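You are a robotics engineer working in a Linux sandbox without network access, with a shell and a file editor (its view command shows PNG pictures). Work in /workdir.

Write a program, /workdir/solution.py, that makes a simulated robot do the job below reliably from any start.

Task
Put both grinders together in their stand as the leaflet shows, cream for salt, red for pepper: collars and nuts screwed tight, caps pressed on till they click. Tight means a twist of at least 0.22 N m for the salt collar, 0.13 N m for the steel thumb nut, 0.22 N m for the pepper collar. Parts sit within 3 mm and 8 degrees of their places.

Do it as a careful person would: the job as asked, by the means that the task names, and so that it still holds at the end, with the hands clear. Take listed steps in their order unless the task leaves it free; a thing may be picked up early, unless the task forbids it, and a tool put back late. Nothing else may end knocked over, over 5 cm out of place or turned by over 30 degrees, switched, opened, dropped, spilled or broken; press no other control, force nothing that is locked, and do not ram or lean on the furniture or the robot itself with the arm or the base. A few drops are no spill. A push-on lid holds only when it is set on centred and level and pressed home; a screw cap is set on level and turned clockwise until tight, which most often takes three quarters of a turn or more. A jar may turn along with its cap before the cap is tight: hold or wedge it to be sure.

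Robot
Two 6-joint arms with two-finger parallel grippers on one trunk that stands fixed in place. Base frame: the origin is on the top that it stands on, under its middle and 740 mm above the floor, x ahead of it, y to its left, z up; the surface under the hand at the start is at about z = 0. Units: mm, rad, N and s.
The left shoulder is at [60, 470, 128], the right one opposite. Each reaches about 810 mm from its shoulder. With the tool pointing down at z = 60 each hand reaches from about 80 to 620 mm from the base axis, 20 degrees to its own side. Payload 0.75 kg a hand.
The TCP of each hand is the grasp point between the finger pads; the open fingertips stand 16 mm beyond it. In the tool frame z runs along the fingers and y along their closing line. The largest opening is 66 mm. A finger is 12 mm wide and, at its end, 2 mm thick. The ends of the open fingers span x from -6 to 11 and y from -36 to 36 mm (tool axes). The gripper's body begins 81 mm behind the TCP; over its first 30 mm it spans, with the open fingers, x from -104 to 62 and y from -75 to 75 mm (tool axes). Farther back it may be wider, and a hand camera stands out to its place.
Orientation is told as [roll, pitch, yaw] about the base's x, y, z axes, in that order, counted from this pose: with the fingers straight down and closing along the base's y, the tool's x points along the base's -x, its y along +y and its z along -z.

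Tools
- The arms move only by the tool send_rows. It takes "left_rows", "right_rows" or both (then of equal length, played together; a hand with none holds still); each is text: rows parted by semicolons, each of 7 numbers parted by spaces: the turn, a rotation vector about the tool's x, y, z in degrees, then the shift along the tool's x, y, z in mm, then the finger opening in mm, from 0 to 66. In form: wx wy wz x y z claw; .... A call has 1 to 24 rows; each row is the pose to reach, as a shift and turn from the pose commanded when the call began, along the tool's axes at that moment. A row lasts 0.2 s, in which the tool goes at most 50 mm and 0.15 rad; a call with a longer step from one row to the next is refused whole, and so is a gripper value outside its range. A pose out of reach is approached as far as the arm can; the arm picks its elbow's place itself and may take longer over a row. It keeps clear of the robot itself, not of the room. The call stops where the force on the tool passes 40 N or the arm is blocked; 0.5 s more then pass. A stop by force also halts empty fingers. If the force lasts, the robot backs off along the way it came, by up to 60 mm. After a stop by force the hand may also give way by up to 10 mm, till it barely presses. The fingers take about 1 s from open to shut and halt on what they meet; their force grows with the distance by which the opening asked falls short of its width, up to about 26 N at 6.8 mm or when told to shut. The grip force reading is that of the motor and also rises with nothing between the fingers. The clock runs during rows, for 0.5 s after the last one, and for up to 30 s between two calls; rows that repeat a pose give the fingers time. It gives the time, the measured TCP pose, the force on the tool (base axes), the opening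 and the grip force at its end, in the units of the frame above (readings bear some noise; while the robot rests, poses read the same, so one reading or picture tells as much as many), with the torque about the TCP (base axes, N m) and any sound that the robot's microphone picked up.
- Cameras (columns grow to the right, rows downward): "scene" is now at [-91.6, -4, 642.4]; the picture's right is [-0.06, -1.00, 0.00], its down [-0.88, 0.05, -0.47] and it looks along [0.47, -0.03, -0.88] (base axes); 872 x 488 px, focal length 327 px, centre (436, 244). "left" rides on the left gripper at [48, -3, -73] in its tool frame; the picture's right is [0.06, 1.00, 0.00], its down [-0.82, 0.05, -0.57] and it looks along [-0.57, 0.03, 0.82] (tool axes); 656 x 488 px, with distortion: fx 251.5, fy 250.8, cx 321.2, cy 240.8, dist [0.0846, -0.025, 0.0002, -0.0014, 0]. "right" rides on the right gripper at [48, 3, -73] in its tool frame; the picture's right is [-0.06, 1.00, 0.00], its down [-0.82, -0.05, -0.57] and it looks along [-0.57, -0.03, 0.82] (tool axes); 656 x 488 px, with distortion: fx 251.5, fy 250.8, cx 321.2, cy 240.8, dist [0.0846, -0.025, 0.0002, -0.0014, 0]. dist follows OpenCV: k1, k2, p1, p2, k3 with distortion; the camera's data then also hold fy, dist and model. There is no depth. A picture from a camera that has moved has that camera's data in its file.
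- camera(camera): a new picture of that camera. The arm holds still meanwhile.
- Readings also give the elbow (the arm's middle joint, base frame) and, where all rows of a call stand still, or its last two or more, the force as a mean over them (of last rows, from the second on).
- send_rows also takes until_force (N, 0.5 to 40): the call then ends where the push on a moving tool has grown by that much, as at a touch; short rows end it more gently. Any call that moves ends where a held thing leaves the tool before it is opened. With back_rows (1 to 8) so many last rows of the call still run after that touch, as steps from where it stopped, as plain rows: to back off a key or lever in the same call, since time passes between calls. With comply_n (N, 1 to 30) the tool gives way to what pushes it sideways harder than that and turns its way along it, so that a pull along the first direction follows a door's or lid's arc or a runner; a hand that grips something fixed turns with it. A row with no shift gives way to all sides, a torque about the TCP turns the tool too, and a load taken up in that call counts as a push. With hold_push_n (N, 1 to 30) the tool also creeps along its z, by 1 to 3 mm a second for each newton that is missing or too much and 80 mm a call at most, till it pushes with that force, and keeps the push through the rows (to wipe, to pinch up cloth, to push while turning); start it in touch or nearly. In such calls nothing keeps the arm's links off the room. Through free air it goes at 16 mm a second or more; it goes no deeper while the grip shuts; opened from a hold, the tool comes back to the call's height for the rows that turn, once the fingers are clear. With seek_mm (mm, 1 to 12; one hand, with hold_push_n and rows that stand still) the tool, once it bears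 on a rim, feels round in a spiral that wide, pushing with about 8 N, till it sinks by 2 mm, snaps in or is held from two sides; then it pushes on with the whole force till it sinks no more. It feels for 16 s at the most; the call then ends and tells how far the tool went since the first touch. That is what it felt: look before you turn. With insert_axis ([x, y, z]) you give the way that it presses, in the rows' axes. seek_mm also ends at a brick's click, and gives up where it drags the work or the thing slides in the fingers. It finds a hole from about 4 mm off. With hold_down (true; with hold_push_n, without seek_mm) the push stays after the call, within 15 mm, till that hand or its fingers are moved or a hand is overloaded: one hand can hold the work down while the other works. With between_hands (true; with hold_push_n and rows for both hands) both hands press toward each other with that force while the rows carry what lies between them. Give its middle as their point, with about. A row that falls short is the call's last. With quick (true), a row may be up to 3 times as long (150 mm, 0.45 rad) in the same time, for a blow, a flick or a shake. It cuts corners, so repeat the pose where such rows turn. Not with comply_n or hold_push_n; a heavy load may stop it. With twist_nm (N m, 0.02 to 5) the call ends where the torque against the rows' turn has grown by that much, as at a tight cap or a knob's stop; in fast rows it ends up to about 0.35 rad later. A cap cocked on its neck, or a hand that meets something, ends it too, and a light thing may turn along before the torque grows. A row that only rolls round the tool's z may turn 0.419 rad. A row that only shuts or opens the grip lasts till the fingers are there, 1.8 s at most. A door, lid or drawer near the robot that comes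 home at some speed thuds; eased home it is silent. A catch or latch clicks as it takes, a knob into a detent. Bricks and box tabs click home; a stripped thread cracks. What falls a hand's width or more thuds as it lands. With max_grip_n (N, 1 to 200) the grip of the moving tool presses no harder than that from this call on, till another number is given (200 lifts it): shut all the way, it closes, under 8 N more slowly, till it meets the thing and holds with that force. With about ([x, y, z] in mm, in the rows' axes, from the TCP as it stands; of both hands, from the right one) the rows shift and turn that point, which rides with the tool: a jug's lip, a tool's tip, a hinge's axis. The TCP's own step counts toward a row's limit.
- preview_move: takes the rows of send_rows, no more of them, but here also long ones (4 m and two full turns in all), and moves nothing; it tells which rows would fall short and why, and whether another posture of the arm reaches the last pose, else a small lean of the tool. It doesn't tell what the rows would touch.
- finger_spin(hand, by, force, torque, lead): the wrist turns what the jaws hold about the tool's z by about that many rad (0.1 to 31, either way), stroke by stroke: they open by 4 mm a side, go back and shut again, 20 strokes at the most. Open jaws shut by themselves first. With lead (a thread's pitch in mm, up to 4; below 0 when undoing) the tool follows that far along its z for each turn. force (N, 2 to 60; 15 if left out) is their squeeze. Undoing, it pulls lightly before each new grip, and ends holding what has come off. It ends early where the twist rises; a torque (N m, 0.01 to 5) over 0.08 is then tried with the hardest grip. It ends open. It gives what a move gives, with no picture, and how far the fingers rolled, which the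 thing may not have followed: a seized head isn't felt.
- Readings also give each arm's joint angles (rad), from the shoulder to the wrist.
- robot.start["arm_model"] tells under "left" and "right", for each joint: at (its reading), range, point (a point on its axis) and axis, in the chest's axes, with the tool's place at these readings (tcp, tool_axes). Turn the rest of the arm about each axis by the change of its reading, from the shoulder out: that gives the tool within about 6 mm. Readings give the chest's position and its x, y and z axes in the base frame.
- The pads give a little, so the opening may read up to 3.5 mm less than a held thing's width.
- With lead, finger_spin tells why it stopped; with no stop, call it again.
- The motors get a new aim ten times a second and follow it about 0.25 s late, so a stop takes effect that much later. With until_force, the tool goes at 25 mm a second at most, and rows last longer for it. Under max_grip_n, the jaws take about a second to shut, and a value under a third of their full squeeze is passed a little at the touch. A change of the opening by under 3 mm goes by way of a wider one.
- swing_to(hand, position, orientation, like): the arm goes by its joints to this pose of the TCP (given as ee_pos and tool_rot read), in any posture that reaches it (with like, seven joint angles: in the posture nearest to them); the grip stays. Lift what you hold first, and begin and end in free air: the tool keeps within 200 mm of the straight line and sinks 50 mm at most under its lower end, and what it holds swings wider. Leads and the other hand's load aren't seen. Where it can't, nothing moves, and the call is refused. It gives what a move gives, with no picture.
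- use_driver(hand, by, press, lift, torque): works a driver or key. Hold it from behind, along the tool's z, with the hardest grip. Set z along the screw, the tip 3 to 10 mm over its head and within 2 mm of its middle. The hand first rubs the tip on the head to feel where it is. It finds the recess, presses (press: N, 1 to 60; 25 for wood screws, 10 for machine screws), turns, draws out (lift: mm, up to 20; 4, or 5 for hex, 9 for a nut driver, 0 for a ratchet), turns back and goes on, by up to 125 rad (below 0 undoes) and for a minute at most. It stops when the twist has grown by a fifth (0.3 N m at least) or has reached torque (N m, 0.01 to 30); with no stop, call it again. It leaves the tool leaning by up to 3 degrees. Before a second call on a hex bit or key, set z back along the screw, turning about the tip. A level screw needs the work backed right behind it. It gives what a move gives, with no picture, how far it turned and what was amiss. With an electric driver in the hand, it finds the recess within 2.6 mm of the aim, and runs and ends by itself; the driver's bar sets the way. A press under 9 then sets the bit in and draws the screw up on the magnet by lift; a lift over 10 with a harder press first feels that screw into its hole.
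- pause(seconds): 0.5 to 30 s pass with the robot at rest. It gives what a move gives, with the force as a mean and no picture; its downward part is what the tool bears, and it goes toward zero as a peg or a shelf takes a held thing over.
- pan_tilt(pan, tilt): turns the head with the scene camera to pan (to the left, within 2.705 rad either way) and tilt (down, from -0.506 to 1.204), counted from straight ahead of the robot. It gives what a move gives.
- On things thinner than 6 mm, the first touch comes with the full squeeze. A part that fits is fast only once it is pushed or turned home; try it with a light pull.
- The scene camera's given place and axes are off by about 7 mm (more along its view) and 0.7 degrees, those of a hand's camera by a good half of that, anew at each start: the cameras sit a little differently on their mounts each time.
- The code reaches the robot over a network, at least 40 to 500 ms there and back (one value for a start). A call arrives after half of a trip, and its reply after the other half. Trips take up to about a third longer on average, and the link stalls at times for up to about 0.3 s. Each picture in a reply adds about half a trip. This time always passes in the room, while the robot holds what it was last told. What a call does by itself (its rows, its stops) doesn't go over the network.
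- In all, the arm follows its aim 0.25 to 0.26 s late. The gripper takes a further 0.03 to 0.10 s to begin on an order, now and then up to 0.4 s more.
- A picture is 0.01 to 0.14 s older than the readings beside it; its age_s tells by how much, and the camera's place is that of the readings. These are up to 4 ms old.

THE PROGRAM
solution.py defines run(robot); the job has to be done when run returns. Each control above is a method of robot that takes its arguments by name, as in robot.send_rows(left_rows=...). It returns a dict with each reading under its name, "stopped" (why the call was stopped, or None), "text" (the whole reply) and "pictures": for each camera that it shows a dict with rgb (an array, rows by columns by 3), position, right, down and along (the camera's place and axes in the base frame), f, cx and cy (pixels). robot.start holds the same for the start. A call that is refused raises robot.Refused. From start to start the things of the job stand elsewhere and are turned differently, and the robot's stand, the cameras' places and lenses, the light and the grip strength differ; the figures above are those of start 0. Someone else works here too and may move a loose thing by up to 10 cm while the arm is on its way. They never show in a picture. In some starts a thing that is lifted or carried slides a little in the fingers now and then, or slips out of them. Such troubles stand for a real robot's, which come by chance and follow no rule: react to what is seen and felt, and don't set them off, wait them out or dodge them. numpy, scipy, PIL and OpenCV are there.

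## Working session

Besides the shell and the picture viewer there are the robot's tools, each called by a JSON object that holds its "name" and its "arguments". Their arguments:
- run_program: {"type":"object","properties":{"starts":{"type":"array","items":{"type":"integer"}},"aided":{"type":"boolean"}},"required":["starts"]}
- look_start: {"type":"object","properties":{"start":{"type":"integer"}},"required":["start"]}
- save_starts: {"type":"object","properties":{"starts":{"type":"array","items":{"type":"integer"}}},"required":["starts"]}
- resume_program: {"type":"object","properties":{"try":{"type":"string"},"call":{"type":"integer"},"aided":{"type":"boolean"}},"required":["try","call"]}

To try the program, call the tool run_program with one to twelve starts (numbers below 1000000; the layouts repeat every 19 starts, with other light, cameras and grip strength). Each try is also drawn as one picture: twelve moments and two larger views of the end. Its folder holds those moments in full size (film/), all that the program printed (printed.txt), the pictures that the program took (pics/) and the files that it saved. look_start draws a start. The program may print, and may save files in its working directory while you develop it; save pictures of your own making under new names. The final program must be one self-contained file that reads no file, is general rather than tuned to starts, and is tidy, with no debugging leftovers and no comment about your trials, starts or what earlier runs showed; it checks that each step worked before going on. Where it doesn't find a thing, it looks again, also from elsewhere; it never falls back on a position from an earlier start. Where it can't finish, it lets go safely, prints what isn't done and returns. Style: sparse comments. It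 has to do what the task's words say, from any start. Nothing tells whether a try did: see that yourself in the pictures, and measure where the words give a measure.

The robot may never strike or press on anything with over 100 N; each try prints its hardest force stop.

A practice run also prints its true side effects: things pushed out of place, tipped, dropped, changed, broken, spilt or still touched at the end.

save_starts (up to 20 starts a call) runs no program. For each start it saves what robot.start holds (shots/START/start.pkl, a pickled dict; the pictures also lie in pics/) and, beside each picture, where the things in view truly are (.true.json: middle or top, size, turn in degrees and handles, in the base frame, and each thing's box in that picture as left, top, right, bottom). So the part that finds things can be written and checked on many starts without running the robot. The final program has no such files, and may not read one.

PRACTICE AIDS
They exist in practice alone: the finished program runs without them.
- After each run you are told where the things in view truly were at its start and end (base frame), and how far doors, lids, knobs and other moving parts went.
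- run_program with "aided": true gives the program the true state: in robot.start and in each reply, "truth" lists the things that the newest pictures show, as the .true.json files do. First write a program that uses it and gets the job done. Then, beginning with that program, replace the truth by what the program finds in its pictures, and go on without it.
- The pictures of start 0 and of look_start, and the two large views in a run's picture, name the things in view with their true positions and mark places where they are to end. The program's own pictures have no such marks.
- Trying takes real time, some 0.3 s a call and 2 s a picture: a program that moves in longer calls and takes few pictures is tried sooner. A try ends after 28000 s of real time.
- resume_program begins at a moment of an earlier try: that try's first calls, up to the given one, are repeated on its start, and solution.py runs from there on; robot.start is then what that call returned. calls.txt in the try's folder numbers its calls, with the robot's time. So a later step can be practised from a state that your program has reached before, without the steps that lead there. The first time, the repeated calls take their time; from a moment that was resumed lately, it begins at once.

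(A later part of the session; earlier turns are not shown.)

```bash
cd /workdir; grep -v -E "preview|  go|  bear" runs/024_start58/notes.txt | awk '/CK saltnutdown/{f=1} f' | cut -c1-200 | head -150
```

```text
1184 CK saltnutdown
1190 turn 1.44 [  1.6  -4.9 118.3] F [0.6 3.1 9.3] T [12.0  6.0 10.0] 19.10 False
1196 measure salt nut [ -0.2   0.1 119.6] ax[3.1 1.6] 0.61 group 0.48 [ 0.8 -2.4 -3.2] seat 118
1201 regrip 19.80 [-1.1  1.1 20.1]
1210 turn 2.89 [  2.3  -1.3 119.3] F [ 0.4  1.9 11.3] T [-4.0  0.0  5.0] 19.80 False
1216 measure salt nut [ -0.4  -0.1 118.1] ax[-0.4 -1.0] 0.66 group 0.50 [-0.8  0.0 -2.4] seat 118
1223 regrip 19.10 [-2.8  0.9 21.9]
1233 turn 2.89 [  2.3  -4.4 118.3] F [0.5 1.9 7.0] T [5.0 6.0 4.0] 19.10 False
1238 measure salt nut [ -0.7   0.2 118.1] ax[ 0.1 -1.3] 0.64 group 0.51 [ 0.0 -0.8  0.0] seat 118
1243 regrip 19.80 [-0.9  0.4 20.2]
1254 turn 2.89 [  2.1  -1.3 118.1] F [-1.2  3.3  6.8] T [ 5.0 -3.0  4.0] 19.80 False
1260 measure salt nut [ -0.2   0.2 118.1] ax[-0.4 -0.8] 0.69 group 0.51 [0.0 0.0 0.0] seat 118
1274 steady [ 2.0 -2.5  0.7] 0.58 [ 1.3  0.1  2.8 -0.1 -1.1  0.0]
1277 steady [-0.1  0.3 -0.3] 0.56 [ 1.3  0.2  2.6 -0.1 -1.1  0.0]
1283 steadied 49.20 [-2.3  2.8  1.1] [ 0.7 -0.5 -0.4]
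1283 CK saltsteady
1287 over nut [ 1.4 -1.0  2.1] 0.58 lean 0.00 [ 1.3  0.6  0.9 -0.0  1.7 -0.3]
1293 regrip 19.80 [-1.0  1.0 19.7]
1298    twists [-0.2]
1298 tighten 0.64 F [ 0.0 -0.5 -2.5] T -0.22 19.80 False
1302 over nut [ 0.4 -0.7 -0.3] 0.54 lean 0.00 [ 1.3  0.6  1.0 -0.0  1.6 -0.3]
1310 regrip 19.80 [ 0.2 -0.0 21.0]
1315    twists [-0.1]
1315 tighten 0.64 F [-0.4  0.4  0.9] T -0.05 19.80 False
1320 over nut [-0.3 -0.1 -0.4] 0.52 lean 0.00 [ 1.3  0.6  1.0 -0.0  1.6 -0.3]
1323 regrip 19.80 [-0.7  0.2 19.7]
1329    twists [1.0]
1329 tighten 0.64 F [0.3 0.1 0.2] T 1.04 19.80 False
1333 over nut [-0.1 -0.2  0.0] 0.53 lean 0.00 [ 1.3  0.6  1.0 -0.0  1.6 -0.3]
1335 regrip 19.80 [-0.7  0.2 20.5]
1341    twists [-2.8]
1341 tighten 0.65 F [0.5 2.8 1.4] T -2.80 19.80 False
1345 over nut [-0.0  0.2  0.1] 0.53 lean 0.00 [ 1.3  0.6  1.0 -0.0  1.6 -0.3]
1349 regrip 19.80 [-1.2  0.6 19.6]
1354    twists [2.0]
1354 tighten 0.65 F [-0.8 -1.4  0.1] T 2.00 19.80 False
1359 over nut [ 0.2 -0.1 -0.1] 0.52 lean 0.00 [ 1.3  0.6  1.0 -0.0  1.6 -0.3]
1361 regrip 19.80 [-0.8  0.0 20.1]
1367    twists [-1.2]
1367 tighten 0.64 F [-0.3 -1.9 -0.1] T -1.22 19.80 False
1371 over nut [-0.1  0.0 -0.0] 0.51 lean 0.00 [ 1.3  0.6  1.0 -0.0  1.6 -0.3]
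1378 regrip 19.60 [-0.4  0.1 18.5]
1384    twists [1.3]
1384 tighten 0.64 F [1.1 0.5 9.8] T 1.32 19.60 False
1388 over nut [0.2 0.1 0.1] 0.55 lean 0.00 [ 1.3  0.6  1.0 -0.0  1.6 -0.3]
1395 regrip 19.60 [-0.5 -0.1 21.4]
1401    twists [0.7]
1401 tighten 0.64 F [0.2 0.7 0.0] T 0.70 19.60 False
1405 over nut [-0.2 -0.1 -0.2] 0.51 lean 0.00 [ 1.3  0.6  1.0 -0.0  1.6 -0.3]
1410 regrip 19.10 [-1.7  0.4 18.6]
1416    twists [2.8]
1416 tighten 0.64 F [-1.6 -2.9 -1.6] T 2.80 19.10 False
1420 over nut [0.2 0.1 0.3] 0.50 lean 0.00 [ 1.3  0.6  1.0 -0.0  1.6 -0.3]
1426 regrip 19.10 [-0.2  0.5 19.8]
1432    twists [1.8]
1432 tighten 0.64 F [-1.0 -2.9  2.8] T 1.85 19.10 False
1436 over nut [-0.1  0.1 -0.2] 0.53 lean 0.00 [ 1.3  0.6  1.0 -0.0  1.6 -0.3]
1442 regrip 19.10 [-0.4 -0.4 19.4]
1447    twists [2.1]
1447 tighten 0.65 F [ 0.0  2.5 -0.3] T 2.12 19.10 False
1451 over nut [-0.3 -0.1 -0.0] 0.53 lean 0.00 [ 1.3  0.6  1.0 -0.0  1.6 -0.3]
1454 regrip 19.10 [-0.5  0.1 20.4]
1459    twists [-2.9]
1459 tighten 0.65 F [ 0.8  1.0 -0.5] T -2.86 19.10 False
1464 over nut [ 0.2 -0.1 -0.0] 0.52 lean 0.00 [ 1.3  0.6  1.0 -0.0  1.6 -0.3]
1467 regrip 19.10 [-0.5  0.8 20.6]
1473    twists [3.0]
1473 tighten 0.64 F [0.1 0.5 0.2] T 3.01 19.10 False
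1477 over nut [-0.1 -0.2 -0.0] 0.54 lean 0.00 [ 1.3  0.6  1.0 -0.0  1.6 -0.3]
1482 regrip 19.10 [ 0.2 -0.1 20.3]
1487    twists [-3.1]
1487 tighten 0.64 F [-0.4 -3.2  0.8] T -3.12 19.10 False
1491 over nut [ 0.0  0.4 -0.2] 0.56 lean 0.00 [ 1.3  0.6  1.0 -0.0  1.6 -0.3]
1496 regrip 19.10 [-1.1  0.1 19.1]
1502    twists [3.1]
1502 tighten 0.65 F [ 0.9  3.6 -0.8] T 3.09 19.10 False
1506 over nut [0.0 0.1 0.0] 0.52 lean 0.00 [ 1.3  0.6  1.0 -0.0  1.6 -0.3]
1508 regrip 19.10 [-0.5 -0.4 20.4]
1514    twists [-0.9]
1514 tighten 0.64 F [0.7 0.9 0.4] T -0.94 19.10 False
1519 over nut [-0.1 -0.1  0.4] 0.54 lean 0.00 [ 1.3  0.6  1.0 -0.0  1.6 -0.3]
1522 regrip 19.10 [-1.2  0.5 20.7]
1528    twists [0.7]
1528 tighten 0.64 F [-0.9 -1.1  0.7] T 0.73 19.10 False
1532 over nut [-0.2 -0.4 -0.3] 0.52 lean 0.00 [ 1.3  0.6  1.0 -0.0  1.6 -0.3]
1540 regrip 19.10 [-0.7 -0.4 18.0]
1545    twists [-3.0]
1545 tighten 0.64 F [ 0.8  3.1 -0.7] T -2.96 19.10 False
1549 over nut [0.2 0.4 0.2] 0.54 lean 0.00 [ 1.3  0.6  1.0 -0.0  1.6 -0.3]
1557 regrip 19.10 [ 0.7 -0.2 19.8]
1563    twists [-1.2]
1563 tighten 0.64 F [-1.0 -0.5 -0.5] T -1.22 19.10 False
1567 over nut [-0.4  0.1  0.6] 0.50 lean 0.00 [ 1.3  0.6  1.0 -0.0  1.6 -0.3]
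1575 regrip 19.10 [-1.4 -0.7 21.0]
1580    twists [0.1]
1580 tighten 0.65 F [0.8 2.9 0.0] T 0.10 19.10 False
1584 MISHAP the nut does not get tight
1607 measure salt nut [  0.3   0.5 117.3] ax[ 2.5 -1.7] 0.58 group 0.55 [ 0.0 -0.8 -2.4] seat 118
1611 measure salt nut [ -0.1  -0.1 120.6] ax[-0.9 -2.1] 0.67 group 0.61 [-0.8 -0.8  2.4] seat 118
1618 regrip 19.10 [-0.6 -0.2 18.0]
1624 turn 2.89 [  0.3  -2.1 121.0] F [-1.0 -0.1  2.3] T [ 8.0  1.0 -2.0] 19.10 False
1630 measure salt nut [ -0.4   0.1 118.1] ax[-1.0 -1.1] 0.64 group 0.48 [-0.8  0.0 -3.2] seat 118
1637 regrip 19.80 [ 0.2  0.3 18.5]
1647 turn 2.89 [  2.0   0.3 118.3] F [-0.4  0.9  4.3] T [3.0 3.0 2.0] 19.80 False
1652 measure salt nut [ -0.2   0.2 118.0] ax[-1.3 -0.7] 0.69 group 0.51 [0.0 0.0 0.0] seat 118
1657 regrip 19.10 [-1.0  0.1 20.8]
1669 turn 2.90 [  1.0  -1.2 117.8] F [-0.3  1.1 11.7] T [6.0 3.0 4.0] 19.10 False
1674 measure salt nut [ -0.3   0.6 118.4] ax[-0.7 -1.0] 0.67 group 0.51 [-0.8 -0.8  1.6] seat 118
1688 steady [ 1.9 -1.7  0.6] 0.61 [ 1.3  0.1  2.8 -0.1 -1.1  0.0]
1691 steady [-0.1  0.5  0.1] 0.54 [ 1.3  0.3  2.6 -0.1 -1.1  0.0]
1698 steadied 49.20 [-1.5  3.1  2.5] [ 0.6  0.2 -0.6]
1698 CK saltsteady
1702 over nut [ 1.3 -0.6  1.5] 0.61 lean 0.00 [ 1.3  0.6  0.9 -0.0  1.7 -0.3]
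1707 regrip 19.10 [-1.2  0.7 17.5]
1713    twists [2.0]
1713 tighten 0.65 F [ 0.3  1.7 -0.8] T 2.01 19.10 False
1717 over nut [ 0.2 -0.7 -0.4] 0.55 lean 0.00 [ 1.3  0.6  1.0 -0.0  1.6 -0.3]
1722 regrip 19.10 [-0.2 -0.2 20.6]
1727    twists [-0.1]
1727 tighten 0.65 F [-0.3 -0.5 -0.1] T -0.11 19.10 False
1731 over nut [-0.3 -0.4 -0.1] 0.55 lean 0.00 [ 1.3  0.6  1.0 -0.0  1.6 -0.3]
1736 regrip 19.10 [-1.1  0.2 20.0]
1742    twists [0.6]
1742 tighten 0.64 F [ 0.0 -1.1  0.6] T 0.65 19.10 False
1746 over nut [-0.2 -0.3  0.1] 0.56 lean 0.00 [ 1.3  0.6  1.0 -0.0  1.6 -0.3]
1750 regrip 19.10 [-1.5  0.2 20.3]
1755    twists [-0.8]
1755 tighten 0.64 F [0.4 3.1 0.5] T -0.83 19.10 False
1759 over nut [ 0.1 -0.2 -0.2] 0.56 lean 0.00 [ 1.3  0.6  1.0 -0.0  1.6 -0.3]
1762 regrip 19.10 [-1.5 -0.3 20.7]
1767    twists [2.1]
1767 tighten 0.65 F [-1.0 -0.7  0.0] T 2.10 19.10 False
1771 over nut [0.1 0.0 0.4] 0.58 lean 0.00 [ 1.3  0.6  1.0 -0.0  1.6 -0.3]
1774 regrip 19.10 [-1.6  0.1 20.6]
1779    twists [3.3]
1779 tighten 0.64 F [0.1 1.7 0.4] T 3.28 19.10 False
1784 over nut [-0.0  0.0  0.0] 0.56 lean 0.00 [ 1.3  0.6  1.0 -0.0  1.6 -0.3]
1786 regrip 19.10 [-1.7  0.0 20.5]
1792    twists [-1.1]
1792 tighten 0.64 F [ 0.3  2.3 -0.4] T -1.14 19.10 False
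1796 over nut [ 0.1  0.1 -0.2] 0.55 lean 0.00 [ 1.3  0.6  1.0 -0.0  1.6 -0.3]
1804 regrip 19.10 [-0.2  0.7 20.7]
1809    twists [2.0]
1809 tighten 0.64 F [-0.8  2.1  1.5] T 2.03 19.10 False
1813 over nut [ 0.2  0.2 -0.0] 0.58 lean 0.00 [ 1.3  0.6  1.0 -0.0  1.6 -0.3]
1817 regrip 19.10 [-1.5  0.4 20.4]
1822    twists [2.6]
1822 tighten 0.64 F [-0.4 -0.3 -0.3] T 2.61 19.10 False
1826 over nut [-0.1 -0.3  0.3] 0.57 lean 0.00 [ 1.3  0.6  1.0 -0.0  1.6 -0.3]
1829 regrip 19.10 [-1.4 -0.5 20.3]
```

```bash
cd /workdir; grep -v -E "preview|  go|  bear" runs/024_start58/notes.txt | awk '/CK pepperwasher/{f=1} f' | cut -c1-200 | head -190; grep SOUND runs/024_start58/notes.txt | cut -c1-200; cat runs/024_start58/printed.txt | tail -5; ls runs/024_start58
```

```text
960 CK pepperwasher
968 pick salt nut [ 65.4 316.3   4.0] [ 0.8  1.3 -0.1] 0.60 yaw -1.05 lean 0.00
973 gripped 19.60 miss [ 0.9 -0.4 -0.6] seen [0.0 0.1 0.0] in hand [-1.5 -0.0 17.8] 0.60
979 inspect far 19.10 in hand [-1.7  0.5 15.3] ax[ 0.1 -0.0] 0.36 target [ 0.3 -0.1  0.0] 0.67
983 inspect near 19.10 in hand [-2.1 -0.0 15.3] ax[ 0.1 -0.0] 0.45 target [-0.1  0.2  0.0] 0.58
983    off [-1.1  0.3  0.0] 130.47 probe 0
985    off [ 1.3 -0.2  0.0] 130.42 probe 0
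986    off [0.9 0.4 0.0] 129.60 probe 0
988    foot [ -0.6   0.4 128.1] for 123 F 5.20
990    foot [  0.3   0.2 127.7] for 119 F 13.10
990 peck nut [  0.3   0.2 127.7] rest 123.80
992 hangs [0.2 0.7 2.2] 0.57 [ -1.6   1.6 135.0] [-0.1 -0.8 -2.2]
994 inspect near 19.10 in hand [-2.4 -0.2 15.3] ax[ 0.1 -0.0] 0.39 target [0.6 0.8 0.3] 0.52
994    off [-0.3 -0.5  0.0] 130.63 probe 0
996    foot [  0.9  -0.8 128.0] for 123 F 5.00
998    foot [  1.3  -1.3 127.8] for 119 F 12.40
998 peck nut [  1.3  -1.3 127.8] rest 123.80
1000 hangs [-0.5 -0.0  2.2] 0.61 [ -2.0   0.4 135.0] [ 0.4  0.2 -1.5]
1002 inspect near 19.10 in hand [-2.2 -0.4 15.3] ax[ 0.1 -0.0] 0.39 target [-0.2 -0.1  0.3] 0.54
1002    off [-0.7 -0.5  0.0] 131.56 probe 0
1004    off [ 2.3 -0.5  0.0] 132.16 probe 0
1005    off [0.7 1.2 0.0] 132.30 probe 0
1008    foot [ -0.4  -0.5 127.9] for 123 F 5.60
1010    foot [ -0.0  -1.2 127.7] for 119 F 13.40
1010 peck nut [ -0.0  -1.2 127.7] rest 123.80
1012 hangs [-0.4 -0.2  0.4] 0.60 [ -1.5   0.3 134.6] [ 0.0  0.2 -1.6]
1014 inspect near 19.10 in hand [-2.2 -0.5 15.3] ax[ 0.1 -0.0] 0.39 target [-0.1  0.0  0.1] 0.58
1014    off [1.5 0.4 0.0] 132.66 probe 0
1016    off [ 1.2 -0.4  0.0] 132.48 probe 0
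1017    off [ 0.7 -0.4  0.0] 132.71 probe 0
1020    foot [ -1.1   0.6 128.0] for 123 F 4.80
1022    foot [ -0.3  -0.5 127.6] for 119 F 12.10
1022 peck nut [ -0.3  -0.5 127.6] rest 123.80
1024 hangs [-0.1  0.5  1.1] 0.59 [ -1.3   1.3 135.8] [ 0.1 -0.6 -2.0]
1026 inspect near 19.10 in hand [-2.2 -0.6 15.3] ax[ 0.1 -0.0] 0.39 target [0.0 0.8 0.2] 0.55
1026    off [-0.2 -0.5 -0.0] 131.62 probe 0.80
1028    foot [  0.4  -1.2 127.6] for 123 F 4.50
1030    foot [  0.6  -1.8 127.4] for 119 F 13.90
1030 peck nut [  0.6  -1.8 127.4] rest 123.80
1032 hangs [-0.7  0.3  1.3] 0.62 [ -2.1   0.7 135.9] [-0.3  0.4 -2.1]
1034 inspect near 19.10 in hand [-2.3 -0.6 15.3] ax[ 0.1 -0.0] 0.40 target [-0.2  0.2  0.1] 0.55
1034    off [1.0 0.5 0.0] 131.72 probe -0.80
1036    off [ 1.2 -0.6  0.0] 131.98 probe -0.80
1038    off [0.9 0.1 0.0] 131.28 probe -0.80
1040    foot [  0.1  -0.2 127.3] for 123 F 8.00
1040 peck nut [  0.1  -0.2 127.3] rest 123.80
1042 hangs [-0.5  1.8  0.1] 0.59 [ -2.2   1.8 134.0] [ 0.0 -0.7 -2.3]
1044 inspect near 19.10 in hand [-2.2 -0.6 15.3] ax[ 0.1 -0.0] 0.39 target [-0.6  1.8  0.0] 0.56
1044    off [ 0.9 -2.0  0.0] 132.56 probe 0
1047    off [ 1.9 -1.7  0.0] 131.64 probe 0
1048    off [0.2 1.4 0.0] 131.82 probe 0
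1051    foot [ -0.5  -1.3 127.7] for 123 F 5.00
1052    foot [  0.1  -1.6 127.5] for 119 F 13.10
1052 peck nut [  0.1  -1.6 127.5] rest 123.80
1054 hangs [-0.8  0.4  1.7] 0.56 [ -3.0   1.3 134.7] [ 0.5 -3.9 -0.1]
1056 inspect near 19.10 in hand [-2.3 -0.6 15.3] ax[ 0.1 -0.0] 0.42 target [-0.7  0.4  0.3] 0.54
1056    off [ 0.9 -1.3  0.0] 132.60 probe 1.30
1058    off [ 2.0 -1.1  0.0] 132.03 probe 1.30
1059    off [ 0.6 -0.1 -0.0] 132.28 probe 1.30
1061    foot [ -1.9   0.2 130.3] for 123 F 9.30
1061 peck nut [ -1.9   0.2 130.3] rest 123.80
1063 hangs [ 0.1 -0.1  1.6] 0.58 [ -1.1   2.4 135.0] [ 0.6  0.3 -1.2]
1065 inspect near 19.10 in hand [-2.3 -0.6 15.3] ax[ 0.1 -0.0] 0.40 target [ 0.2 -0.2  0.3] 0.55
1065    off [-1.0  0.9  0.0] 131.23 probe -1.30
1067    off [ 1.9 -0.4 -0.0] 130.97 probe -1.30
1069    off [0.4 1.1 0.0] 131.33 probe -1.30
1072    foot [  1.4  -0.8 127.8] for 123 F 5.90
1074    foot [  1.7  -2.0 127.5] for 119 F 14.30
1074 peck nut [  1.7  -2.0 127.5] rest 123.80
1075 hangs [0.4 0.3 2.8] 0.58 [ -1.0   0.5 134.5] [-0.7 -0.2 -1.3]
1077 inspect near 19.10 in hand [-2.5 -0.6 17.8] ax[ 0.1 -0.0] 0.46 target [0.9 0.5 0.2] 0.50
1077    off [-0.6 -0.7  0.0] 130.68 probe 0
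1079    off [1.3 1.1 0.0] 129.69 probe 0
1081    off [ 0.6 -0.8  0.0] 129.86 probe 0
1083    foot [ -1.0  -0.0 126.5] for 123 F 4.60
1084    foot [ -0.7  -1.2 126.2] for 119 F 12.60
1084 peck nut [ -0.7  -1.2 126.2] rest 123.80
1086 hangs [-1.6  0.7  0.3] 0.60 [ -2.6   1.4 134.7] [-0.1 -0.3 -1.9]
1088 inspect near 19.10 in hand [-2.7 -0.7 17.8] ax[ 0.1 -0.0] 0.47 target [-1.6  0.4  0.1] 0.59
1088    off [ 0.3 -0.5 -0.0] 131.20 probe 0.80
1091    foot [  1.2  -1.1 126.1] for 123 F 4.10
1092    foot [  1.3  -1.5 125.9] for 119 F 11.00
1092 peck nut [  1.3  -1.5 125.9] rest 123.80
1094 hangs [-0.1  0.5  0.9] 0.60 [ -0.7   0.5 135.0] [ 0.6 -0.4 -0.9]
1096 inspect near 19.10 in hand [-2.9 -0.7 17.8] ax[ 0.1 -0.0] 0.44 target [-0.1  0.5  0.1] 0.57
1096    off [-0.2 -0.1 -0.0] 130.65 probe -0.80
1098    foot [  2.1  -0.5 126.2] for 122.90 F 1.30
1100    foot [  2.3  -0.8 126.2] for 118.90 F 9.80
1100 peck nut [  2.3  -0.8 126.2] rest 123.80
1101 hangs [-0.2  0.7  2.5] 0.58 [ -2.2  -0.5 137.9] [ 0.5 -1.9 -0.7]
1103 inspect near 19.10 in hand [-2.8 -0.8 17.8] ax[ 0.1 -0.0] 0.46 target [0.2 0.9 0.2] 0.50
1103    off [-0.8 -1.3 -0.0] 132.42 probe 2
1105    off [ 2.2 -0.9  0.0] 132.87 probe 2
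1107    off [0.4 0.3 0.0] 131.33 probe 2
1108    foot [ -2.4   1.0 128.9] for 123 F 8.00
1108 peck nut [ -2.4   1.0 128.9] rest 123.80
1110 hangs [-0.2 -0.1  2.5] 0.55 [  1.0   0.6 134.8] [-1.4 -0.6 -1.3]
1112 inspect near 19.10 in hand [-2.7 -0.7 17.8] ax[ 0.1 -0.0] 0.42 target [ 0.2 -0.2  0.2] 0.51
1112    off [ 0.1 -0.4 -0.0] 133.77 probe -2
1115    foot [  3.9  -1.3 129.1] for 123 F 11.70
1115 peck nut [  3.9  -1.3 129.1] rest 123.80
1115 MISHAP the nut does not go on
1127    foot [ 0.6 -0.2  2.5] for 2 F 6.80
1127 set down [251.0 316.3   6.5] [250.4 316.5   4.0] yaw -0.00 0
1134 pick salt nut [251.0 316.3   4.0] [-0.5  1.1 -0.0] 0.71 yaw -0.00 lean 0.00
1139 gripped 19.10 miss [ 0.1 -0.3  0.7] seen [-0.1  0.4  0.3] in hand [-2.0 -0.0 17.9] 0.56
1143 STOP stopped in row 9 (left hand): the held thing left the tool; the commanded pose is now the  F [ 1.5 -1.9  0.6] T [-9.0 -5.0  2.0]
1143 MISHAP the nut slipped out of the fingers
1157 confirmed [('cap', 0.84)]
1157 find nut [(0.81, array([250.7, 305.1,   3.7])), (0.22, array([145.2, 317.0,   2.9])), (0.22, array([160.5, 316.6,   3.2])), (0.19, array([285.6, 352.9,   2.6]))]
1161 pick salt nut [250.7 305.1   4.0] [ 0.4  0.4 -0.0] 0.74 yaw -0.00 lean 0.00
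1168 gripped 19.10 miss [-1.7  1.6 -1.8] seen [0.2 2.3 0.3] in hand [-4.1  0.0 16.5] 0.56
1173 inspect far 19.10 in hand [-4.2  0.3 16.5] ax[ 0.6 -0.0] 0.62 target [ 0.1 -0.1  0.1] 0.58
1177 inspect near 19.10 in hand [-4.1  0.2 16.5] ax[ 0.6 -0.0] 0.63 target [-0.5  0.1  0.3] 0.50
1177    off [-0.5  0.4  0.0] 130.79 probe 0
1179    foot [ -0.3   0.9 121.4] for 123 F -1.70
1180    foot [  0.4  -0.2 121.1] for 119 F 0.40
1181    foot [  0.7  -1.0 118.2] for 118.10 F 2.30
1182    foot [  0.6  -0.6 118.1] for 115.10 F 2.70
1184    foot [  0.6  -0.6 118.1] for 112.10 F 11.00
1184 peck nut [  0.6  -0.6 118.1] rest 123.80
1184 CK saltnutdown
1190 turn 1.44 [  1.6  -4.9 118.3] F [0.6 3.1 9.3] T [12.0  6.0 10.0] 19.10 False
1196 measure salt nut [ -0.2   0.1 119.6] ax[3.1 1.6] 0.61 group 0.48 [ 0.8 -2.4 -3.2] seat 118
1201 regrip 19.80 [-1.1  1.1 20.1]
1210 turn 2.89 [  2.3  -1.3 119.3] F [ 0.4  1.9 11.3] T [-4.0  0.0  5.0] 19.80 False
1216 measure salt nut [ -0.4  -0.1 118.1] ax[-0.4 -1.0] 0.66 group 0.50 [-0.8  0.0 -2.4] seat 118
1223 regrip 19.10 [-2.8  0.9 21.9]
1233 turn 2.89 [  2.3  -4.4 118.3] F [0.5 1.9 7.0] T [5.0 6.0 4.0] 19.10 False
1238 measure salt nut [ -0.7   0.2 118.1] ax[ 0.1 -1.3] 0.64 group 0.51 [ 0.0 -0.8  0.0] seat 118
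1243 regrip 19.80 [-0.9  0.4 20.2]
1254 turn 2.89 [  2.1  -1.3 118.1] F [-1.2  3.3  6.8] T [ 5.0 -3.0  4.0] 19.80 False
1260 measure salt nut [ -0.2   0.2 118.1] ax[-0.4 -0.8] 0.69 group 0.51 [0.0 0.0 0.0] seat 118
1274 steady [ 2.0 -2.5  0.7] 0.58 [ 1.3  0.1  2.8 -0.1 -1.1  0.0]
1277 steady [-0.1  0.3 -0.3] 0.56 [ 1.3  0.2  2.6 -0.1 -1.1  0.0]
1283 steadied 49.20 [-2.3  2.8  1.1] [ 0.7 -0.5 -0.4]
1283 CK saltsteady
1287 over nut [ 1.4 -1.0  2.1] 0.58 lean 0.00 [ 1.3  0.6  0.9 -0.0  1.7 -0.3]
1293 regrip 19.80 [-1.0  1.0 19.7]
1298    twists [-0.2]
1298 tighten 0.64 F [ 0.0 -0.5 -2.5] T -0.22 19.80 False
1302 over nut [ 0.4 -0.7 -0.3] 0.54 lean 0.00 [ 1.3  0.6  1.0 -0.0  1.6 -0.3]
1310 regrip 19.80 [ 0.2 -0.0 21.0]
1315    twists [-0.1]
1315 tighten 0.64 F [-0.4  0.4  0.9] T -0.05 19.80 False
1320 over nut [-0.3 -0.1 -0.4] 0.52 lean 0.00 [ 1.3  0.6  1.0 -0.0  1.6 -0.3]
1323 regrip 19.80 [-0.7  0.2 19.7]
1329    twists [1.0]
1329 tighten 0.64 F [0.3 0.1 0.2] T 1.04 19.80 False
1333 over nut [-0.1 -0.2  0.0] 0.53 lean 0.00 [ 1.3  0.6  1.0 -0.0  1.6 -0.3]
1335 regrip 19.80 [-0.7  0.2 20.5]
1341    twists [-2.8]
1341 tighten 0.65 F [0.5 2.8 1.4] T -2.80 19.80 False
1345 over nut [-0.0  0.2  0.1] 0.53 lean 0.00 [ 1.3  0.6  1.0 -0.0  1.6 -0.3]
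1349 regrip 19.80 [-1.2  0.6 19.6]
1354    twists [2.0]
1354 tighten 0.65 F [-0.8 -1.4  0.1] T 2.00 19.80 False
1359 over nut [ 0.2 -0.1 -0.1] 0.52 lean 0.00 [ 1.3  0.6  1.0 -0.0  1.6 -0.3]
1361 regrip 19.80 [-0.8  0.0 20.1]
1367    twists [-1.2]
1367 tighten 0.64 F [-0.3 -1.9 -0.1] T -1.22 19.80 False
1371 over nut [-0.1  0.0 -0.0] 0.51 lean 0.00 [ 1.3  0.6  1.0 -0.0  1.6 -0.3]
1378 regrip 19.60 [-0.4  0.1 18.5]
1384    twists [1.3]
1384 tighten 0.64 F [1.1 0.5 9.8] T 1.32 19.60 False
1388 over nut [0.2 0.1 0.1] 0.55 lean 0.00 [ 1.3  0.6  1.0 -0.0  1.6 -0.3]
1395 regrip 19.60 [-0.5 -0.1 21.4]
1401    twists [0.7]
1401 tighten 0.64 F [0.2 0.7 0.0] T 0.70 19.60 False
1405 over nut [-0.2 -0.1 -0.2] 0.51 lean 0.00 [ 1.3  0.6  1.0 -0.0  1.6 -0.3]
1410 regrip 19.10 [-1.7  0.4 18.6]
1416    twists [2.8]
1416 tighten 0.64 F [-1.6 -2.9 -1.6] T 2.80 19.10 False
1420 over nut [0.2 0.1 0.3] 0.50 lean 0.00 [ 1.3  0.6  1.0 -0.0  1.6 -0.3]
1426 regrip 19.10 [-0.2  0.5 19.8]
1432    twists [1.8]
1432 tighten 0.64 F [-1.0 -2.9  2.8] T 1.85 19.10 False
1436 over nut [-0.1  0.1 -0.2] 0.53 lean 0.00 [ 1.3  0.6  1.0 -0.0  1.6 -0.3]
1442 regrip 19.10 [-0.4 -0.4 19.4]
1447    twists [2.1]
1447 tighten 0.65 F [ 0.0  2.5 -0.3] T 2.12 19.10 False
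1451 over nut [-0.3 -0.1 -0.0] 0.53 lean 0.00 [ 1.3  0.6  1.0 -0.0  1.6 -0.3]
1454 regrip 19.10 [-0.5  0.1 20.4]
1459    twists [-2.9]
1459 tighten 0.65 F [ 0.8  1.0 -0.5] T -2.86 19.10 False
1464 over nut [ 0.2 -0.1 -0.0] 0.52 lean 0.00 [ 1.3  0.6  1.0 -0.0  1.6 -0.3]
1467 regrip 19.10 [-0.5  0.8 20.6]
1473    twists [3.0]
1473 tighten 0.64 F [0.1 0.5 0.2] T 3.01 19.10 False
1477 over nut [-0.1 -0.2 -0.0] 0.54 lean 0.00 [ 1.3  0.6  1.0 -0.0  1.6 -0.3]
Stopped: the nut does not get tight
salt ['nut', 'cap']
pepper ['nut', 'cap']
calls.txt
ck_104.4_survey.pkl
ck_1183.7_saltnutdown.pkl
ck_1282.9_saltsteady.pkl
ck_143.7_saltjar.pkl
ck_1697.5_saltsteady.pkl
ck_179.7_pepperjar.pkl
ck_2126.5_saltsteady.pkl
ck_229.9_saltseal.pkl
ck_2525.6_saltsteady.pkl
ck_270.6_pepperseal.pkl
ck_296.1_saltcollardown.pkl
ck_392.4_saltcollar.pkl
ck_420.1_peppercollardown.pkl
ck_567.8_peppercollar.pkl
ck_605.8_saltspring.pkl
ck_642.2_pepperspring.pkl
ck_699.0_saltring.pkl
ck_733.3_pepperring.pkl
ck_773.3_saltcone.pkl
ck_810.5_peppercone.pkl
ck_851.2_salthead.pkl
ck_885.7_pepperhead.pkl
ck_923.7_saltwasher.pkl
ck_959.7_pepperwasher.pkl
film
film.png
notes.txt
pics
printed.txt
snap
solution.py
trace.txt
```

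```bash
cd /workdir; grep -v -E "preview|  go|  bear|over nut|regrip" runs/024_start56/notes.txt | awk '/CK pepperwasher/{f=1} f' | cut -c1-170 | head -330 | awk 'NR<175 || NR%3==0'
```

```text
685 CK pepperwasher
690 pick salt nut [ 62.3 314.0   4.0] [ 0.2  3.7 -0.1] 0.54 yaw -1.05 lean 0.00
694 gripped 20.00 miss [-0.5 -0.1  0.8] seen [-0.8 -0.2  0.0] in hand [-1.1 -0.0 20.1] 0.54
700 inspect far 20.00 in hand [-1.1  0.0 20.1] ax[-0.1  0.1] 0.51 target [0.1 0.1 0.1] 0.67
702 inspect near 20.00 in hand [-1.0  0.2 20.1] ax[-0.1  0.1] 0.52 target [-0.1 -0.1  0.1] 0.57
702    off [0.1 1.3 0.0] 131.80 probe 0
703    off [ 0.7 -0.9  0.0] 130.86 probe 0
704    off [-0.0  0.7  0.0] 130.56 probe 0
706    foot [  0.0  -0.2 124.0] for 123 F 3.00
707    foot [ -0.3   0.0 123.9] for 119 F 7.60
707 peck nut [ -0.3   0.0 123.9] rest 123.80
707 CK saltnutdown
711 turn 1.44 [  0.2   0.6 123.0] F [-0.4  0.9  8.1] T [-4.0 -4.0  3.0] 20.00 False
716 measure salt nut [ -0.1   0.1 123.6] ax[-2.3  0.9] 0.69 group 0.50 [-0.8  0.0  0.0] seat 118
725 turn 2.90 [  0.0  -1.1 122.6] F [-0.5  0.4  0.3] T [ 2.0 -3.0  2.0] 19.20 False
729 measure salt nut [  0.2  -0.0 122.8] ax[-2.4  0.9] 0.67 group 0.51 [ 0.0  0.0 -0.8] seat 118
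735 turn 2.89 [  2.4  -1.9 122.2] F [0.1 0.2 5.7] T [10.0  4.0  1.0] 20.00 False
739 measure salt nut [  0.2  -0.1 122.7] ax[-2.5  0.6] 0.66 group 0.47 [ 0.0 -0.8  0.0] seat 118
749 turn 2.88 [  1.3  -1.2 121.9] F [0.4 2.7 6.0] T [-2.0 -2.0  4.0] 19.20 False
753 measure salt nut [  0.2   0.2 122.3] ax[-2.6  1.0] 0.68 group 0.46 [0.0 0.0 0.0] seat 118
762 turn 2.89 [  1.4  -1.6 121.6] F [ 0.4  0.2 -0.4] T [11.0 -2.0  7.0] 19.90 False
766 measure salt nut [ -0.2   0.3 121.9] ax[-1.6  0.3] 0.63 group 0.44 [ 0.0 -0.8  0.0] seat 118
776 turn 2.90 [  1.1  -0.8 121.1] F [-0.3  1.5  7.4] T [ 6.0  0.0 -1.0] 19.20 False
781 measure salt nut [ -0.1   0.1 121.2] ax[-2.1  0.6] 0.64 group 0.51 [ 0.0  0.8 -0.8] seat 118
788 turn 2.90 [  1.4  -2.0 119.6] F [0.2 2.7 5.2] T [ 0.0 -2.0  1.0] 19.40 False
792 measure salt nut [  0.2  -0.3 121.2] ax[-2.8  1.6] 0.67 group 0.47 [ 0.0  0.0 -0.8] seat 118
799 turn 2.88 [  1.5  -1.6 120.2] F [0.9 0.9 7.9] T [3.0 3.0 2.0] 20.00 False
804 measure salt nut [  0.2  -0.3 120.4] ax[-1.6  1.2] 0.65 group 0.49 [ 0.0  0.0 -0.8] seat 118
813 turn 2.89 [  2.8  -1.7 119.7] F [0.0 1.2 7.1] T [-5.0  0.0  0.0] 19.20 False
817 measure salt nut [ -0.1   0.3 121.0] ax[-3.0  1.9] 0.65 group 0.43 [ 0.0 -0.8  1.6] seat 118
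826 turn 2.89 [ -0.2  -0.6 120.7] F [-0.3  0.0  0.5] T [ 7.0 -3.0  4.0] 19.90 False
830 measure salt nut [ -0.1   0.1 120.3] ax[-2.5  0.5] 0.67 group 0.47 [-1.6  0.0 -0.8] seat 118
842 turn 2.89 [  1.2  -0.5 118.6] F [-0.1  1.9  5.8] T [ 3.0 -2.0  3.0] 19.20 False
846 measure salt nut [ -0.1   0.4 120.0] ax[-2.2  0.4] 0.68 group 0.41 [ 0.0 -0.8  0.8] seat 118
858 turn 2.90 [  1.1   0.8 119.0] F [ 1.1 -0.6  6.3] T [6.0 3.0 3.0] 19.90 False
862 measure salt nut [  0.1   0.1 119.7] ax[-2.4  1.5] 0.66 group 0.46 [0.0 0.8 0.0] seat 118
875 turn 2.89 [  1.0  -0.2 117.8] F [-0.1 -1.4  6.5] T [-10.0   2.0   5.0] 19.20 False
879 measure salt nut [  0.1   0.2 119.5] ax[-3.2  1.2] 0.65 group 0.40 [-0.8  0.0  0.8] seat 118
890 turn 2.89 [  1.4   0.0 118.9] F [0.4 0.7 5.0] T [-6.0  2.0 -3.0] 19.90 False
895 measure salt nut [  0.1   0.2 118.9] ax[-3.1  1.3] 0.64 group 0.41 [0.0 0.0 0.0] seat 118
908 turn 2.89 [  0.7   0.6 116.5] F [0.5 0.3 8.0] T [-1.0  3.0  0.0] 19.20 False
912 measure salt nut [  0.3  -0.0 118.3] ax[-2.7  1.1] 0.64 group 0.50 [ 0.0  0.8 -0.8] seat 118
921 STOP stopped in row 5 (left hand): the torque grew by the amount asked; the commanded pose is n F [-0.3  0.8 -0.8] T [-5.0 -2.0 -3.0]
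922 turn 0.41 [  1.4   0.2 117.3] F [ 0.0 -0.8  0.2] T [8.0 5.0 2.0] 20.00 True
925 measure salt nut [  0.5  -0.0 118.0] ax[-3.0  1.2] 0.68 group 0.48 [0.0 0.0 0.0] seat 118
937 steady [0.6 0.4 2.0] 0.55 [ 1.3  0.0  2.8 -0.0 -1.2 -0.0]
939 steady [ 0.4 -0.5  0.3] 0.55 [ 1.3  0.2  2.6 -0.0 -1.2 -0.0]
944 steadied 50.00 [-0.9  1.7  1.2] [ 0.8 -0.9 -1.4]
944 CK saltsteady
963    twists [26.2 16.0 15.1 11.0]
963 tighten 0.63 F [ 0.8 -0.4 -0.1] T 11.03 19.30 True
981 measure salt nut [  0.1   0.1 119.0] ax[0.6 0.9] 0.51 group 0.59 [ 0.8 -0.8 -0.8] seat 118
984 CK saltnut
989 pick pepper nut [  64.4 -350.4    4.0] [-0.6 -2.3 -0.0] 0.73 yaw 1.41 lean 0.40
993 gripped 19.40 miss [ 0.0 -0.2  0.7] seen [-0.6 -0.1 -0.0] in hand [ 1.2  0.0 20.1] 0.59
1000    foot [0.4 1.4 2.2] for 2 F 0.40
1001    foot [-0.3  0.4 -0.1] for -1 F 10.80
1001 set down [ 249.0 -344.2    3.9] [ 249.3 -344.6    4.0] yaw 1.41 0
1009 pick pepper nut [ 249.0 -344.2    4.0] [ 0.1  0.9 -0.3] 0.67 yaw -0.00 lean 0.00
1012 gripped 19.20 miss [0.7 0.2 0.8] seen [-0.3  0.4 -0.3] in hand [ 0.1 -0.1 19.5] 0.64
1017 inspect far 19.20 in hand [ 0.1 -0.1 19.5] ax[-0.0  0.1] 0.61 target [ 0.1 -0.6  0.1] 0.58
1020 inspect near 19.20 in hand [ 0.1 -0.1 19.5] ax[-0.0  0.1] 0.68 target [-0.2  0.2  0.2] 0.54
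1020    off [-0.3  0.1  0.0] 131.39 probe 0
1021    foot [  0.1   0.2 124.6] for 123 F 5.50
1022    foot [  0.1   0.0 124.1] for 119 F 11.30
1022 peck nut [  0.1   0.0 124.1] rest 123.80
1022 CK peppernutdown
1026 turn 1.44 [  0.5  -0.6 122.8] F [-0.1 -0.5 12.4] T [ 2.0 -1.0  6.0] 19.20 False
1030 measure pepper nut [  0.0   0.1 124.1] ax[-0.2 -0.0] 0.63 group 0.50 [-0.8 -0.8  0.8] seat 118
1041 turn 2.89 [  1.4  -2.0 123.2] F [ 0.9 -1.2  3.6] T [ 4.0 -4.0  4.0] 20.00 False
1046 measure pepper nut [  0.0  -0.1 123.6] ax[-1.3  0.4] 0.64 group 0.51 [ 0.0 -0.8 -0.8] seat 118
1052 turn 2.90 [  1.2  -0.5 123.0] F [-0.2  0.4  5.1] T [ 7.0 -5.0  5.0] 19.20 False
1056 measure pepper nut [  0.1  -0.0 123.0] ax[-1.5  0.2] 0.68 group 0.52 [ 0.0  0.0 -0.8] seat 118
1064 turn 2.89 [  1.5  -0.4 122.3] F [0.6 0.2 7.2] T [ 4.0 -1.0  1.0] 19.90 False
1068 measure pepper nut [  0.2  -0.0 122.5] ax[-1.4  0.2] 0.65 group 0.51 [ 0.0  0.0 -0.8] seat 118
1075 turn 2.89 [  0.4  -1.6 121.6] F [0.9 1.1 6.1] T [ 6.0 -5.0  1.0] 19.20 False
1079 measure pepper nut [  0.0  -0.1 122.3] ax[-0.2 -0.2] 0.66 group 0.50 [ 0.0  0.0 -0.8] seat 118
1087 turn 2.89 [  1.7  -0.5 121.5] F [0.2 0.1 8.2] T [-9.0 -2.0  1.0] 19.90 False
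1092 measure pepper nut [ -0.2  -0.5 121.5] ax[-0.4 -0.1] 0.62 group 0.52 [ 0.8  0.8 -1.6] seat 118
1099 turn 2.89 [  0.4  -1.5 121.5] F [-0.3 -0.8 -0.5] T [1.0 1.0 1.0] 19.80 False
1103 measure pepper nut [ -0.3  -0.1 121.7] ax[-0.5  0.4] 0.66 group 0.50 [ 0.0  0.0 -0.8] seat 118
1111 turn 2.90 [  1.1   0.2 120.7] F [-0.9 -2.4  7.5] T [ 3.0 -1.0  4.0] 19.40 False
1115 measure pepper nut [  0.1   0.3 121.3] ax[-1.8  0.5] 0.68 group 0.44 [-0.8  0.0  0.8] seat 118
1124 turn 2.90 [  1.6   0.3 120.7] F [0.3 0.8 3.6] T [-2.0 -8.0  1.0] 20.00 False
1128 measure pepper nut [  0.1  -0.0 120.7] ax[-1.5  0.3] 0.67 group 0.54 [ 0.0  0.8 -0.8] seat 118
1135 turn 2.89 [  1.3  -1.0 120.0] F [-0.9  0.8  6.7] T [ 3.0 -2.0  0.0] 19.30 False
1140 measure pepper nut [ -0.1  -0.2 120.4] ax[-0.6  0.1] 0.66 group 0.53 [ 0.0  0.0 -0.8] seat 118
1148 turn 2.89 [  1.9  -0.6 119.9] F [0.6 0.2 7.9] T [-5.0 -3.0  4.0] 19.90 False
1152 measure pepper nut [  0.2   0.0 120.0] ax[-1.8  0.7] 0.68 group 0.53 [0.0 0.0 0.0] seat 118
1163 turn 2.90 [  0.7   0.2 118.6] F [-0.4 -0.5  7.2] T [ 5.0 -3.0  1.0] 19.20 False
1168 measure pepper nut [  0.3  -0.0 119.6] ax[-1.3  0.4] 0.67 group 0.55 [0.0 0.0 0.0] seat 118
1180 turn 2.89 [  1.4  -0.1 118.5] F [0.0 0.2 7.6] T [-11.0  -2.0   3.0] 19.90 False
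1185 measure pepper nut [  0.3  -0.0 119.0] ax[-1.7  0.6] 0.66 group 0.53 [0.0 0.0 0.0] seat 118
1195 turn 2.89 [  1.3  -1.8 117.0] F [0.9 1.3 7.6] T [-1.0  3.0  2.0] 19.20 False
1199 measure pepper nut [  0.3   0.0 118.6] ax[-1.0  0.1] 0.63 group 0.51 [ 0.0 -0.8  0.0] seat 118
1208 STOP stopped in row 14 (right hand): the torque grew by the amount asked; the commanded pose is F [ 0.3 -0.6  0.3] T [ 7.0  8.0 -2.0]
1209 turn 1.54 [  1.7   0.8 118.0] F [ 0.9 -0.8 -0.3] T [8.0 1.0 3.0] 19.90 True
1212 measure pepper nut [  0.3  -0.1 118.3] ax[-2.4  1.0] 0.69 group 0.54 [0.0 0.8 0.0] seat 118
1224 steady [0.6 0.9 0.0] 0.59 [ 1.2 -0.0  2.9  0.0 -1.2  0.0]
1226 steady [-0.4  0.0  0.3] 0.60 [ 1.2  0.2  2.7  0.0 -1.2  0.0]
1231 steadied 49.80 [ 0.2 -1.4 -0.2] [ 0.1  0.3 -2.8]
1231 CK peppersteady
1249    twists [10.9  8.9]
1249 tighten 0.64 F [-0.4  1.8 -4.2] T 8.88 19.70 False
1266    twists [20.1 19.3 12.0  9.8]
1266 tighten 0.63 F [-0.7  3.5  3.5] T 9.82 19.70 False
1280    twists [22.9 15.6 14.9 14.0]
1280 tighten 0.64 F [-0.1  1.6 -0.2] T 13.97 19.60 False
1295 STOP stopped in row 19 (left hand): the held thing left the tool; the commanded pose is now the F [-0.3 -1.8  1.3] T [ 4.0  1.0 -2.0]
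1296    twists [1.9]
1296 tighten 0.51 F [ 0.5  1.2 -1.0] T 1.94 0.00 False
1308 STOP stopped in row 10 (left hand): the held thing left the tool; the commanded pose is now the F [0.6 0.6 0.7] T [ 2.0 -3.0  1.0]
1309    twists [-2.4]
1309 tighten 0.22 F [ 0.3  1.5 -0.4] T -2.44 0.00 False
1316 tighten 0.00 F [ 0.0 -2.1  1.3] T 1.11 0.00 False
1326 tighten -0.00 F [-0.7  1.3 -1.2] T 2.00 0.00 False
1333 tighten 0.01 F [-1.4  3.6 -0.7] T 2.88 0.00 False
1341 tighten -0.00 F [-0.6  4.0 -0.3] T -0.43 0.00 False
1349 tighten 0.01 F [-0.2 -0.2  0.0] T -0.66 0.00 False
1357 tighten 0.00 F [-0.9 -1.1  0.6] T -0.43 0.00 False
1365 tighten -0.00 F [-0.6 -1.1  1.4] T 1.85 0.00 False
1372 tighten 0.00 F [-0.2 -0.8  0.2] T 1.55 0.00 False
1382 tighten 0.01 F [ 0.2 -0.4  0.8] T -0.64 0.00 False
1392 tighten 0.00 F [-1.3  4.2 -1.3] T 0.02 0.00 False
1399 tighten -0.00 F [-1.1  3.6 -0.5] T 6.56 0.00 False
1411 STOP stopped in row 11 (left hand): the held thing left the tool; the commanded pose is now the F [-0.8  1.6  1.6] T [-2.0 -5.0 -2.0]
1412    twists [-1.4]
1412 tighten 0.26 F [-0.7  0.1 -0.8] T -1.45 0.00 False
1422 tighten 0.00 F [-0.5  3.2 -0.4] T -1.46 0.00 False
1430 tighten 0.00 F [-1.1  0.9  1.4] T 0.79 0.00 False
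1437 tighten -0.01 F [-0.8 -0.9  0.6] T 1.88 0.00 False
1440 MISHAP the nut does not get tight
1459 measure pepper nut [  0.3  -0.0 118.5] ax[0.0 0.5] 0.60 group 0.55 [ 2.4  0.8 -0.8] seat 118
1462 measure pepper nut [  0.5  -0.2 118.3] ax[-1.3  1.6] 0.65 group 0.53 [0.0 0.0 0.8] seat 118
1470 STOP stopped in row 6 (right hand): the torque grew by the amount asked; the commanded pose is  F [-0.6 -0.4  0.6] T [ 2.0  5.0 -1.0]
1471 turn 0.48 [  1.1  -1.4 116.1] F [0.0 0.4 1.7] T [-13.0   3.0   2.0] 19.20 True
1474 measure pepper nut [  0.1  -0.3 118.3] ax[-1.0  0.0] 0.63 group 0.51 [ 0.8  0.0 -0.8] seat 118
1486 steady [0.2 0.9 0.2] 0.61 [ 1.2 -0.0  2.9  0.0 -1.2  0.0]
1488 steady [-0.5  0.6  0.1] 0.52 [ 1.2  0.2  2.7  0.0 -1.2  0.0]
1493 steadied 49.70 [-0.4 -1.3  2.1] [ 1.3  0.4 -2.2]
1493 CK peppersteady
1508 STOP stopped in row 18 (left hand): the held thing left the tool; the commanded pose is now the F [-0.5 -1.8  3.0] T [0.0 3.0 2.0]
1509    twists [-0.5]
1509 tighten 0.48 F [-0.1  1.1 -0.7] T -0.49 0.00 False
1519 tighten -0.00 F [-2.7  5.5  1.2] T -0.01 0.00 False
1528 tighten 0.01 F [-0.5  4.3 -1.0] T -1.23 0.00 False
1536 tighten 0.01 F [-1.1  1.8  2.7] T -0.58 0.00 False
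1543 tighten 0.00 F [-1.6  0.7  1.1] T -1.45 0.00 False
1550 tighten 0.01 F [-2.3  1.9  0.4] T 2.61 0.00 False
1560 tighten 0.01 F [-1.1  2.7 -1.6] T 0.39 0.00 False
1568 tighten 0.01 F [-3.2  3.2  0.1] T -1.84 0.00 False
1576 tighten 0.01 F [-0.4  0.3  1.2] T -1.21 0.00 False
1586 tighten 0.01 F [-0.6 -0.4  2.1] T 1.34 0.00 False
1594 tighten 0.00 F [-2.0  1.1  0.3] T 2.19 0.00 False
1602 tighten 0.01 F [-2.1  4.0  1.2] T -0.48 0.00 False
1610 tighten 0.01 F [ 0.4 -1.7  2.0] T 0.87 0.00 False
1618 tighten 0.01 F [-1.7  4.9 -1.3] T -3.89 0.00 False
1628 tighten 0.00 F [-1.0  2.5 -0.4] T 3.22 0.00 False
1636 tighten 0.01 F [-0.3 -0.2  0.8] T 1.20 0.00 False
1647 tighten 0.01 F [-1.2  0.7  1.6] T 0.02 0.00 False
1655 tighten 0.00 F [-0.9  3.0 -0.7] T 0.85 0.00 False
1662 tighten 0.01 F [-1.1  2.6  0.1] T -1.62 0.00 False
1672 tighten 0.01 F [ 0.0 -1.2  0.2] T -0.74 0.00 False
1675 MISHAP the nut does not get tight
1693 measure pepper nut [  0.2  -0.1 118.1] ax[-0.0  0.6] 0.61 group 0.60 [ 0.8  1.6 -1.6] seat 118
1696 measure pepper nut [  0.5  -0.0 118.3] ax[-0.9  0.8] 0.68 group 0.52 [ 0.0 -0.8  1.6] seat 118
1706 STOP stopped in row 3 (right hand): the torque grew by the amount asked; the commanded pose is  F [-0.4 -0.8 -0.4] T [5.0 4.0 2.0]
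1707 turn 0.08 [  0.5   1.2 117.8] F [0.9 1.0 0.6] T [-7.0  4.0 -2.0] 20.00 True
1710 measure pepper nut [  0.6   0.1 118.3] ax[-1.4  0.1] 0.63 group 0.50 [0.0 0.0 1.6] seat 118
1722 steady [0.9 1.4 0.1] 0.60 [ 1.2 -0.0  2.9  0.0 -1.2  0.0]
1724 steady [-0.4 -0.4 -0.2] 0.61 [ 1.2  0.2  2.7  0.0 -1.2  0.0]
1729 steadied 49.70 [-0.7 -2.5  0.1] [ 0.4  0.1 -1.4]
1729 CK peppersteady
1747    twists [15.9 12.8 14.8 11.8]
1762    twists [-2.4]
1779 tighten -0.00 F [-1.0  2.3 -1.7] T -0.56 0.00 False
1806 tighten 0.00 F [ 0.5 -0.2  1.6] T -3.45 0.00 False
1836 tighten -0.01 F [-0.7  2.3  0.7] T 0.92 0.00 False
1859 tighten 0.00 F [ 0.5 -0.5  0.6] T -1.19 0.00 False
1877 tighten -0.00 F [ 0.8  0.6 -0.1] T 0.91 0.00 False
1901 tighten 0.00 F [ 1.3 -0.7  0.9] T 2.90 0.00 False
1928 measure pepper nut [  0.3   0.1 117.9] ax[-0.7  0.1] 0.61 group 0.59 [ 3.2  0.8 -2.4] seat 118
1942 turn 0.29 [  0.4  -0.4 117.7] F [-0.3  0.3  1.0] T [-14.0   4.0   1.0] 20.00 True
1958 steady [-0.2 -0.5  0.1] 0.57 [ 1.2  0.2  2.7  0.0 -1.2  0.0]
1982    twists [15.1  7.1 11.6  9.9]
2001 tighten 0.62 F [-0.9  8.1  0.6] T 12.68 18.80 False
2035    twists [10.1  6.5]
2051 tighten 0.63 F [-1.5  5.8 -0.2] T 7.72 18.80 False
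2081    twists [7.6]
2096 tighten 0.63 F [1.2 4.1 1.5] T 1.98 19.10 False
2127    twists [4.3]
2141 tighten 0.63 F [0.4 0.9 0.5] T 0.80 19.00 False
2172    twists [16.1 16.8 14.2 10.2]
2188 tighten 0.62 F [ 0.2  1.5 -0.1] T 9.74 19.80 False
2222    twists [18.6 17.0 14.6 17.7]
2239 tighten 0.63 F [-1.0  3.8 -4.8] T 10.61 19.70 False
2273    twists [16.5 13.7 16.9 14.8]
2291 tighten 0.63 F [ 0.0  4.5 -0.3] T 10.95 19.40 False
2315 measure pepper nut [  0.4  -0.1 117.8] ax[-1.1  1.7] 0.65 group 0.53 [0.0 0.0 0.8] seat 118
2328 measure pepper nut [  0.4  -0.2 118.2] ax[-2.3  2.6] 0.68 group 0.47 [ 0.0 -0.8  1.6] seat 118
2346 steadied 49.60 [-0.6 -1.6  1.0] [ 1.1  0.7 -0.4]
2362    twists [-0.7]
2379 tighten 0.01 F [-0.3 -3.4  0.3] T -1.22 0.00 False
2405 tighten 0.00 F [-1.1 -0.3  0.9] T -0.69 0.00 False
2431 tighten 0.00 F [-1.3  2.7 -0.2] T 0.07 0.00 False
2461 tighten 0.00 F [-0.5  3.1 -1.1] T -1.24 0.00 False
2489 tighten 0.00 F [0.3 2.2 0.2] T -1.37 0.00 False
2516 tighten 0.00 F [ 0.5 -2.9  0.7] T -1.45 0.00 False
2538 MISHAP the nut does not get tight
2567 STOP stopped in row 3 (right hand): the torque grew by the amount asked; the commanded pose is  F [-0.5 -0.5 -0.2] T [ 2.0  3.0 -5.0]
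2583 steady [0.5 0.9 0.1] 0.59 [ 1.2 -0.0  2.9  0.0 -1.2  0.0]
2590 CK peppersteady
2621    twists [13.1  8.4 11.1 13.7]
2636 tighten 0.64 F [0.2 0.8 0.1] T -0.49 18.80 False
2670    twists [17.4 19.6 14.3 13.3]
2688 tighten 0.63 F [-1.1  4.2 -0.3] T 10.76 19.90 False
2726 measure pepper nut [  0.2   0.1 117.6] ax[-0.6  0.2] 0.62 group 0.58 [ 0.8 -0.8 -3.2] seat 118
2735 gripped 39.20 miss [ 0.3 -0.0  0.3] seen [0.1 0.7 0.5] in hand [ 0.6  0.0 23.0] 0.81
2742    off [-0.6  0.6  0.0] 125.35 probe 0
2745    foot [  1.2   0.1 115.1] for 114 F 3.90
2747    foot [  1.6  -1.2 113.5] for 109.05 F 12.00
2752 measure salt cap [  0.0   0.0 114.2] ax[-0.3  0.1] 0.76 group 0.62 [ 0.8  0.0 -3.2] seat 114
2762 gripped 38.90 miss [ 0.2  1.0 -0.2] seen [ 0.1  0.7 -0.2] in hand [ 1.5 -0.0 21.8] 0.85
2769    off [-0.2  0.8  0.0] 126.87 probe 0
2773    foot [ -0.3   1.3 120.1] for 118 F 0.40
2776 CK peppercapdown
```

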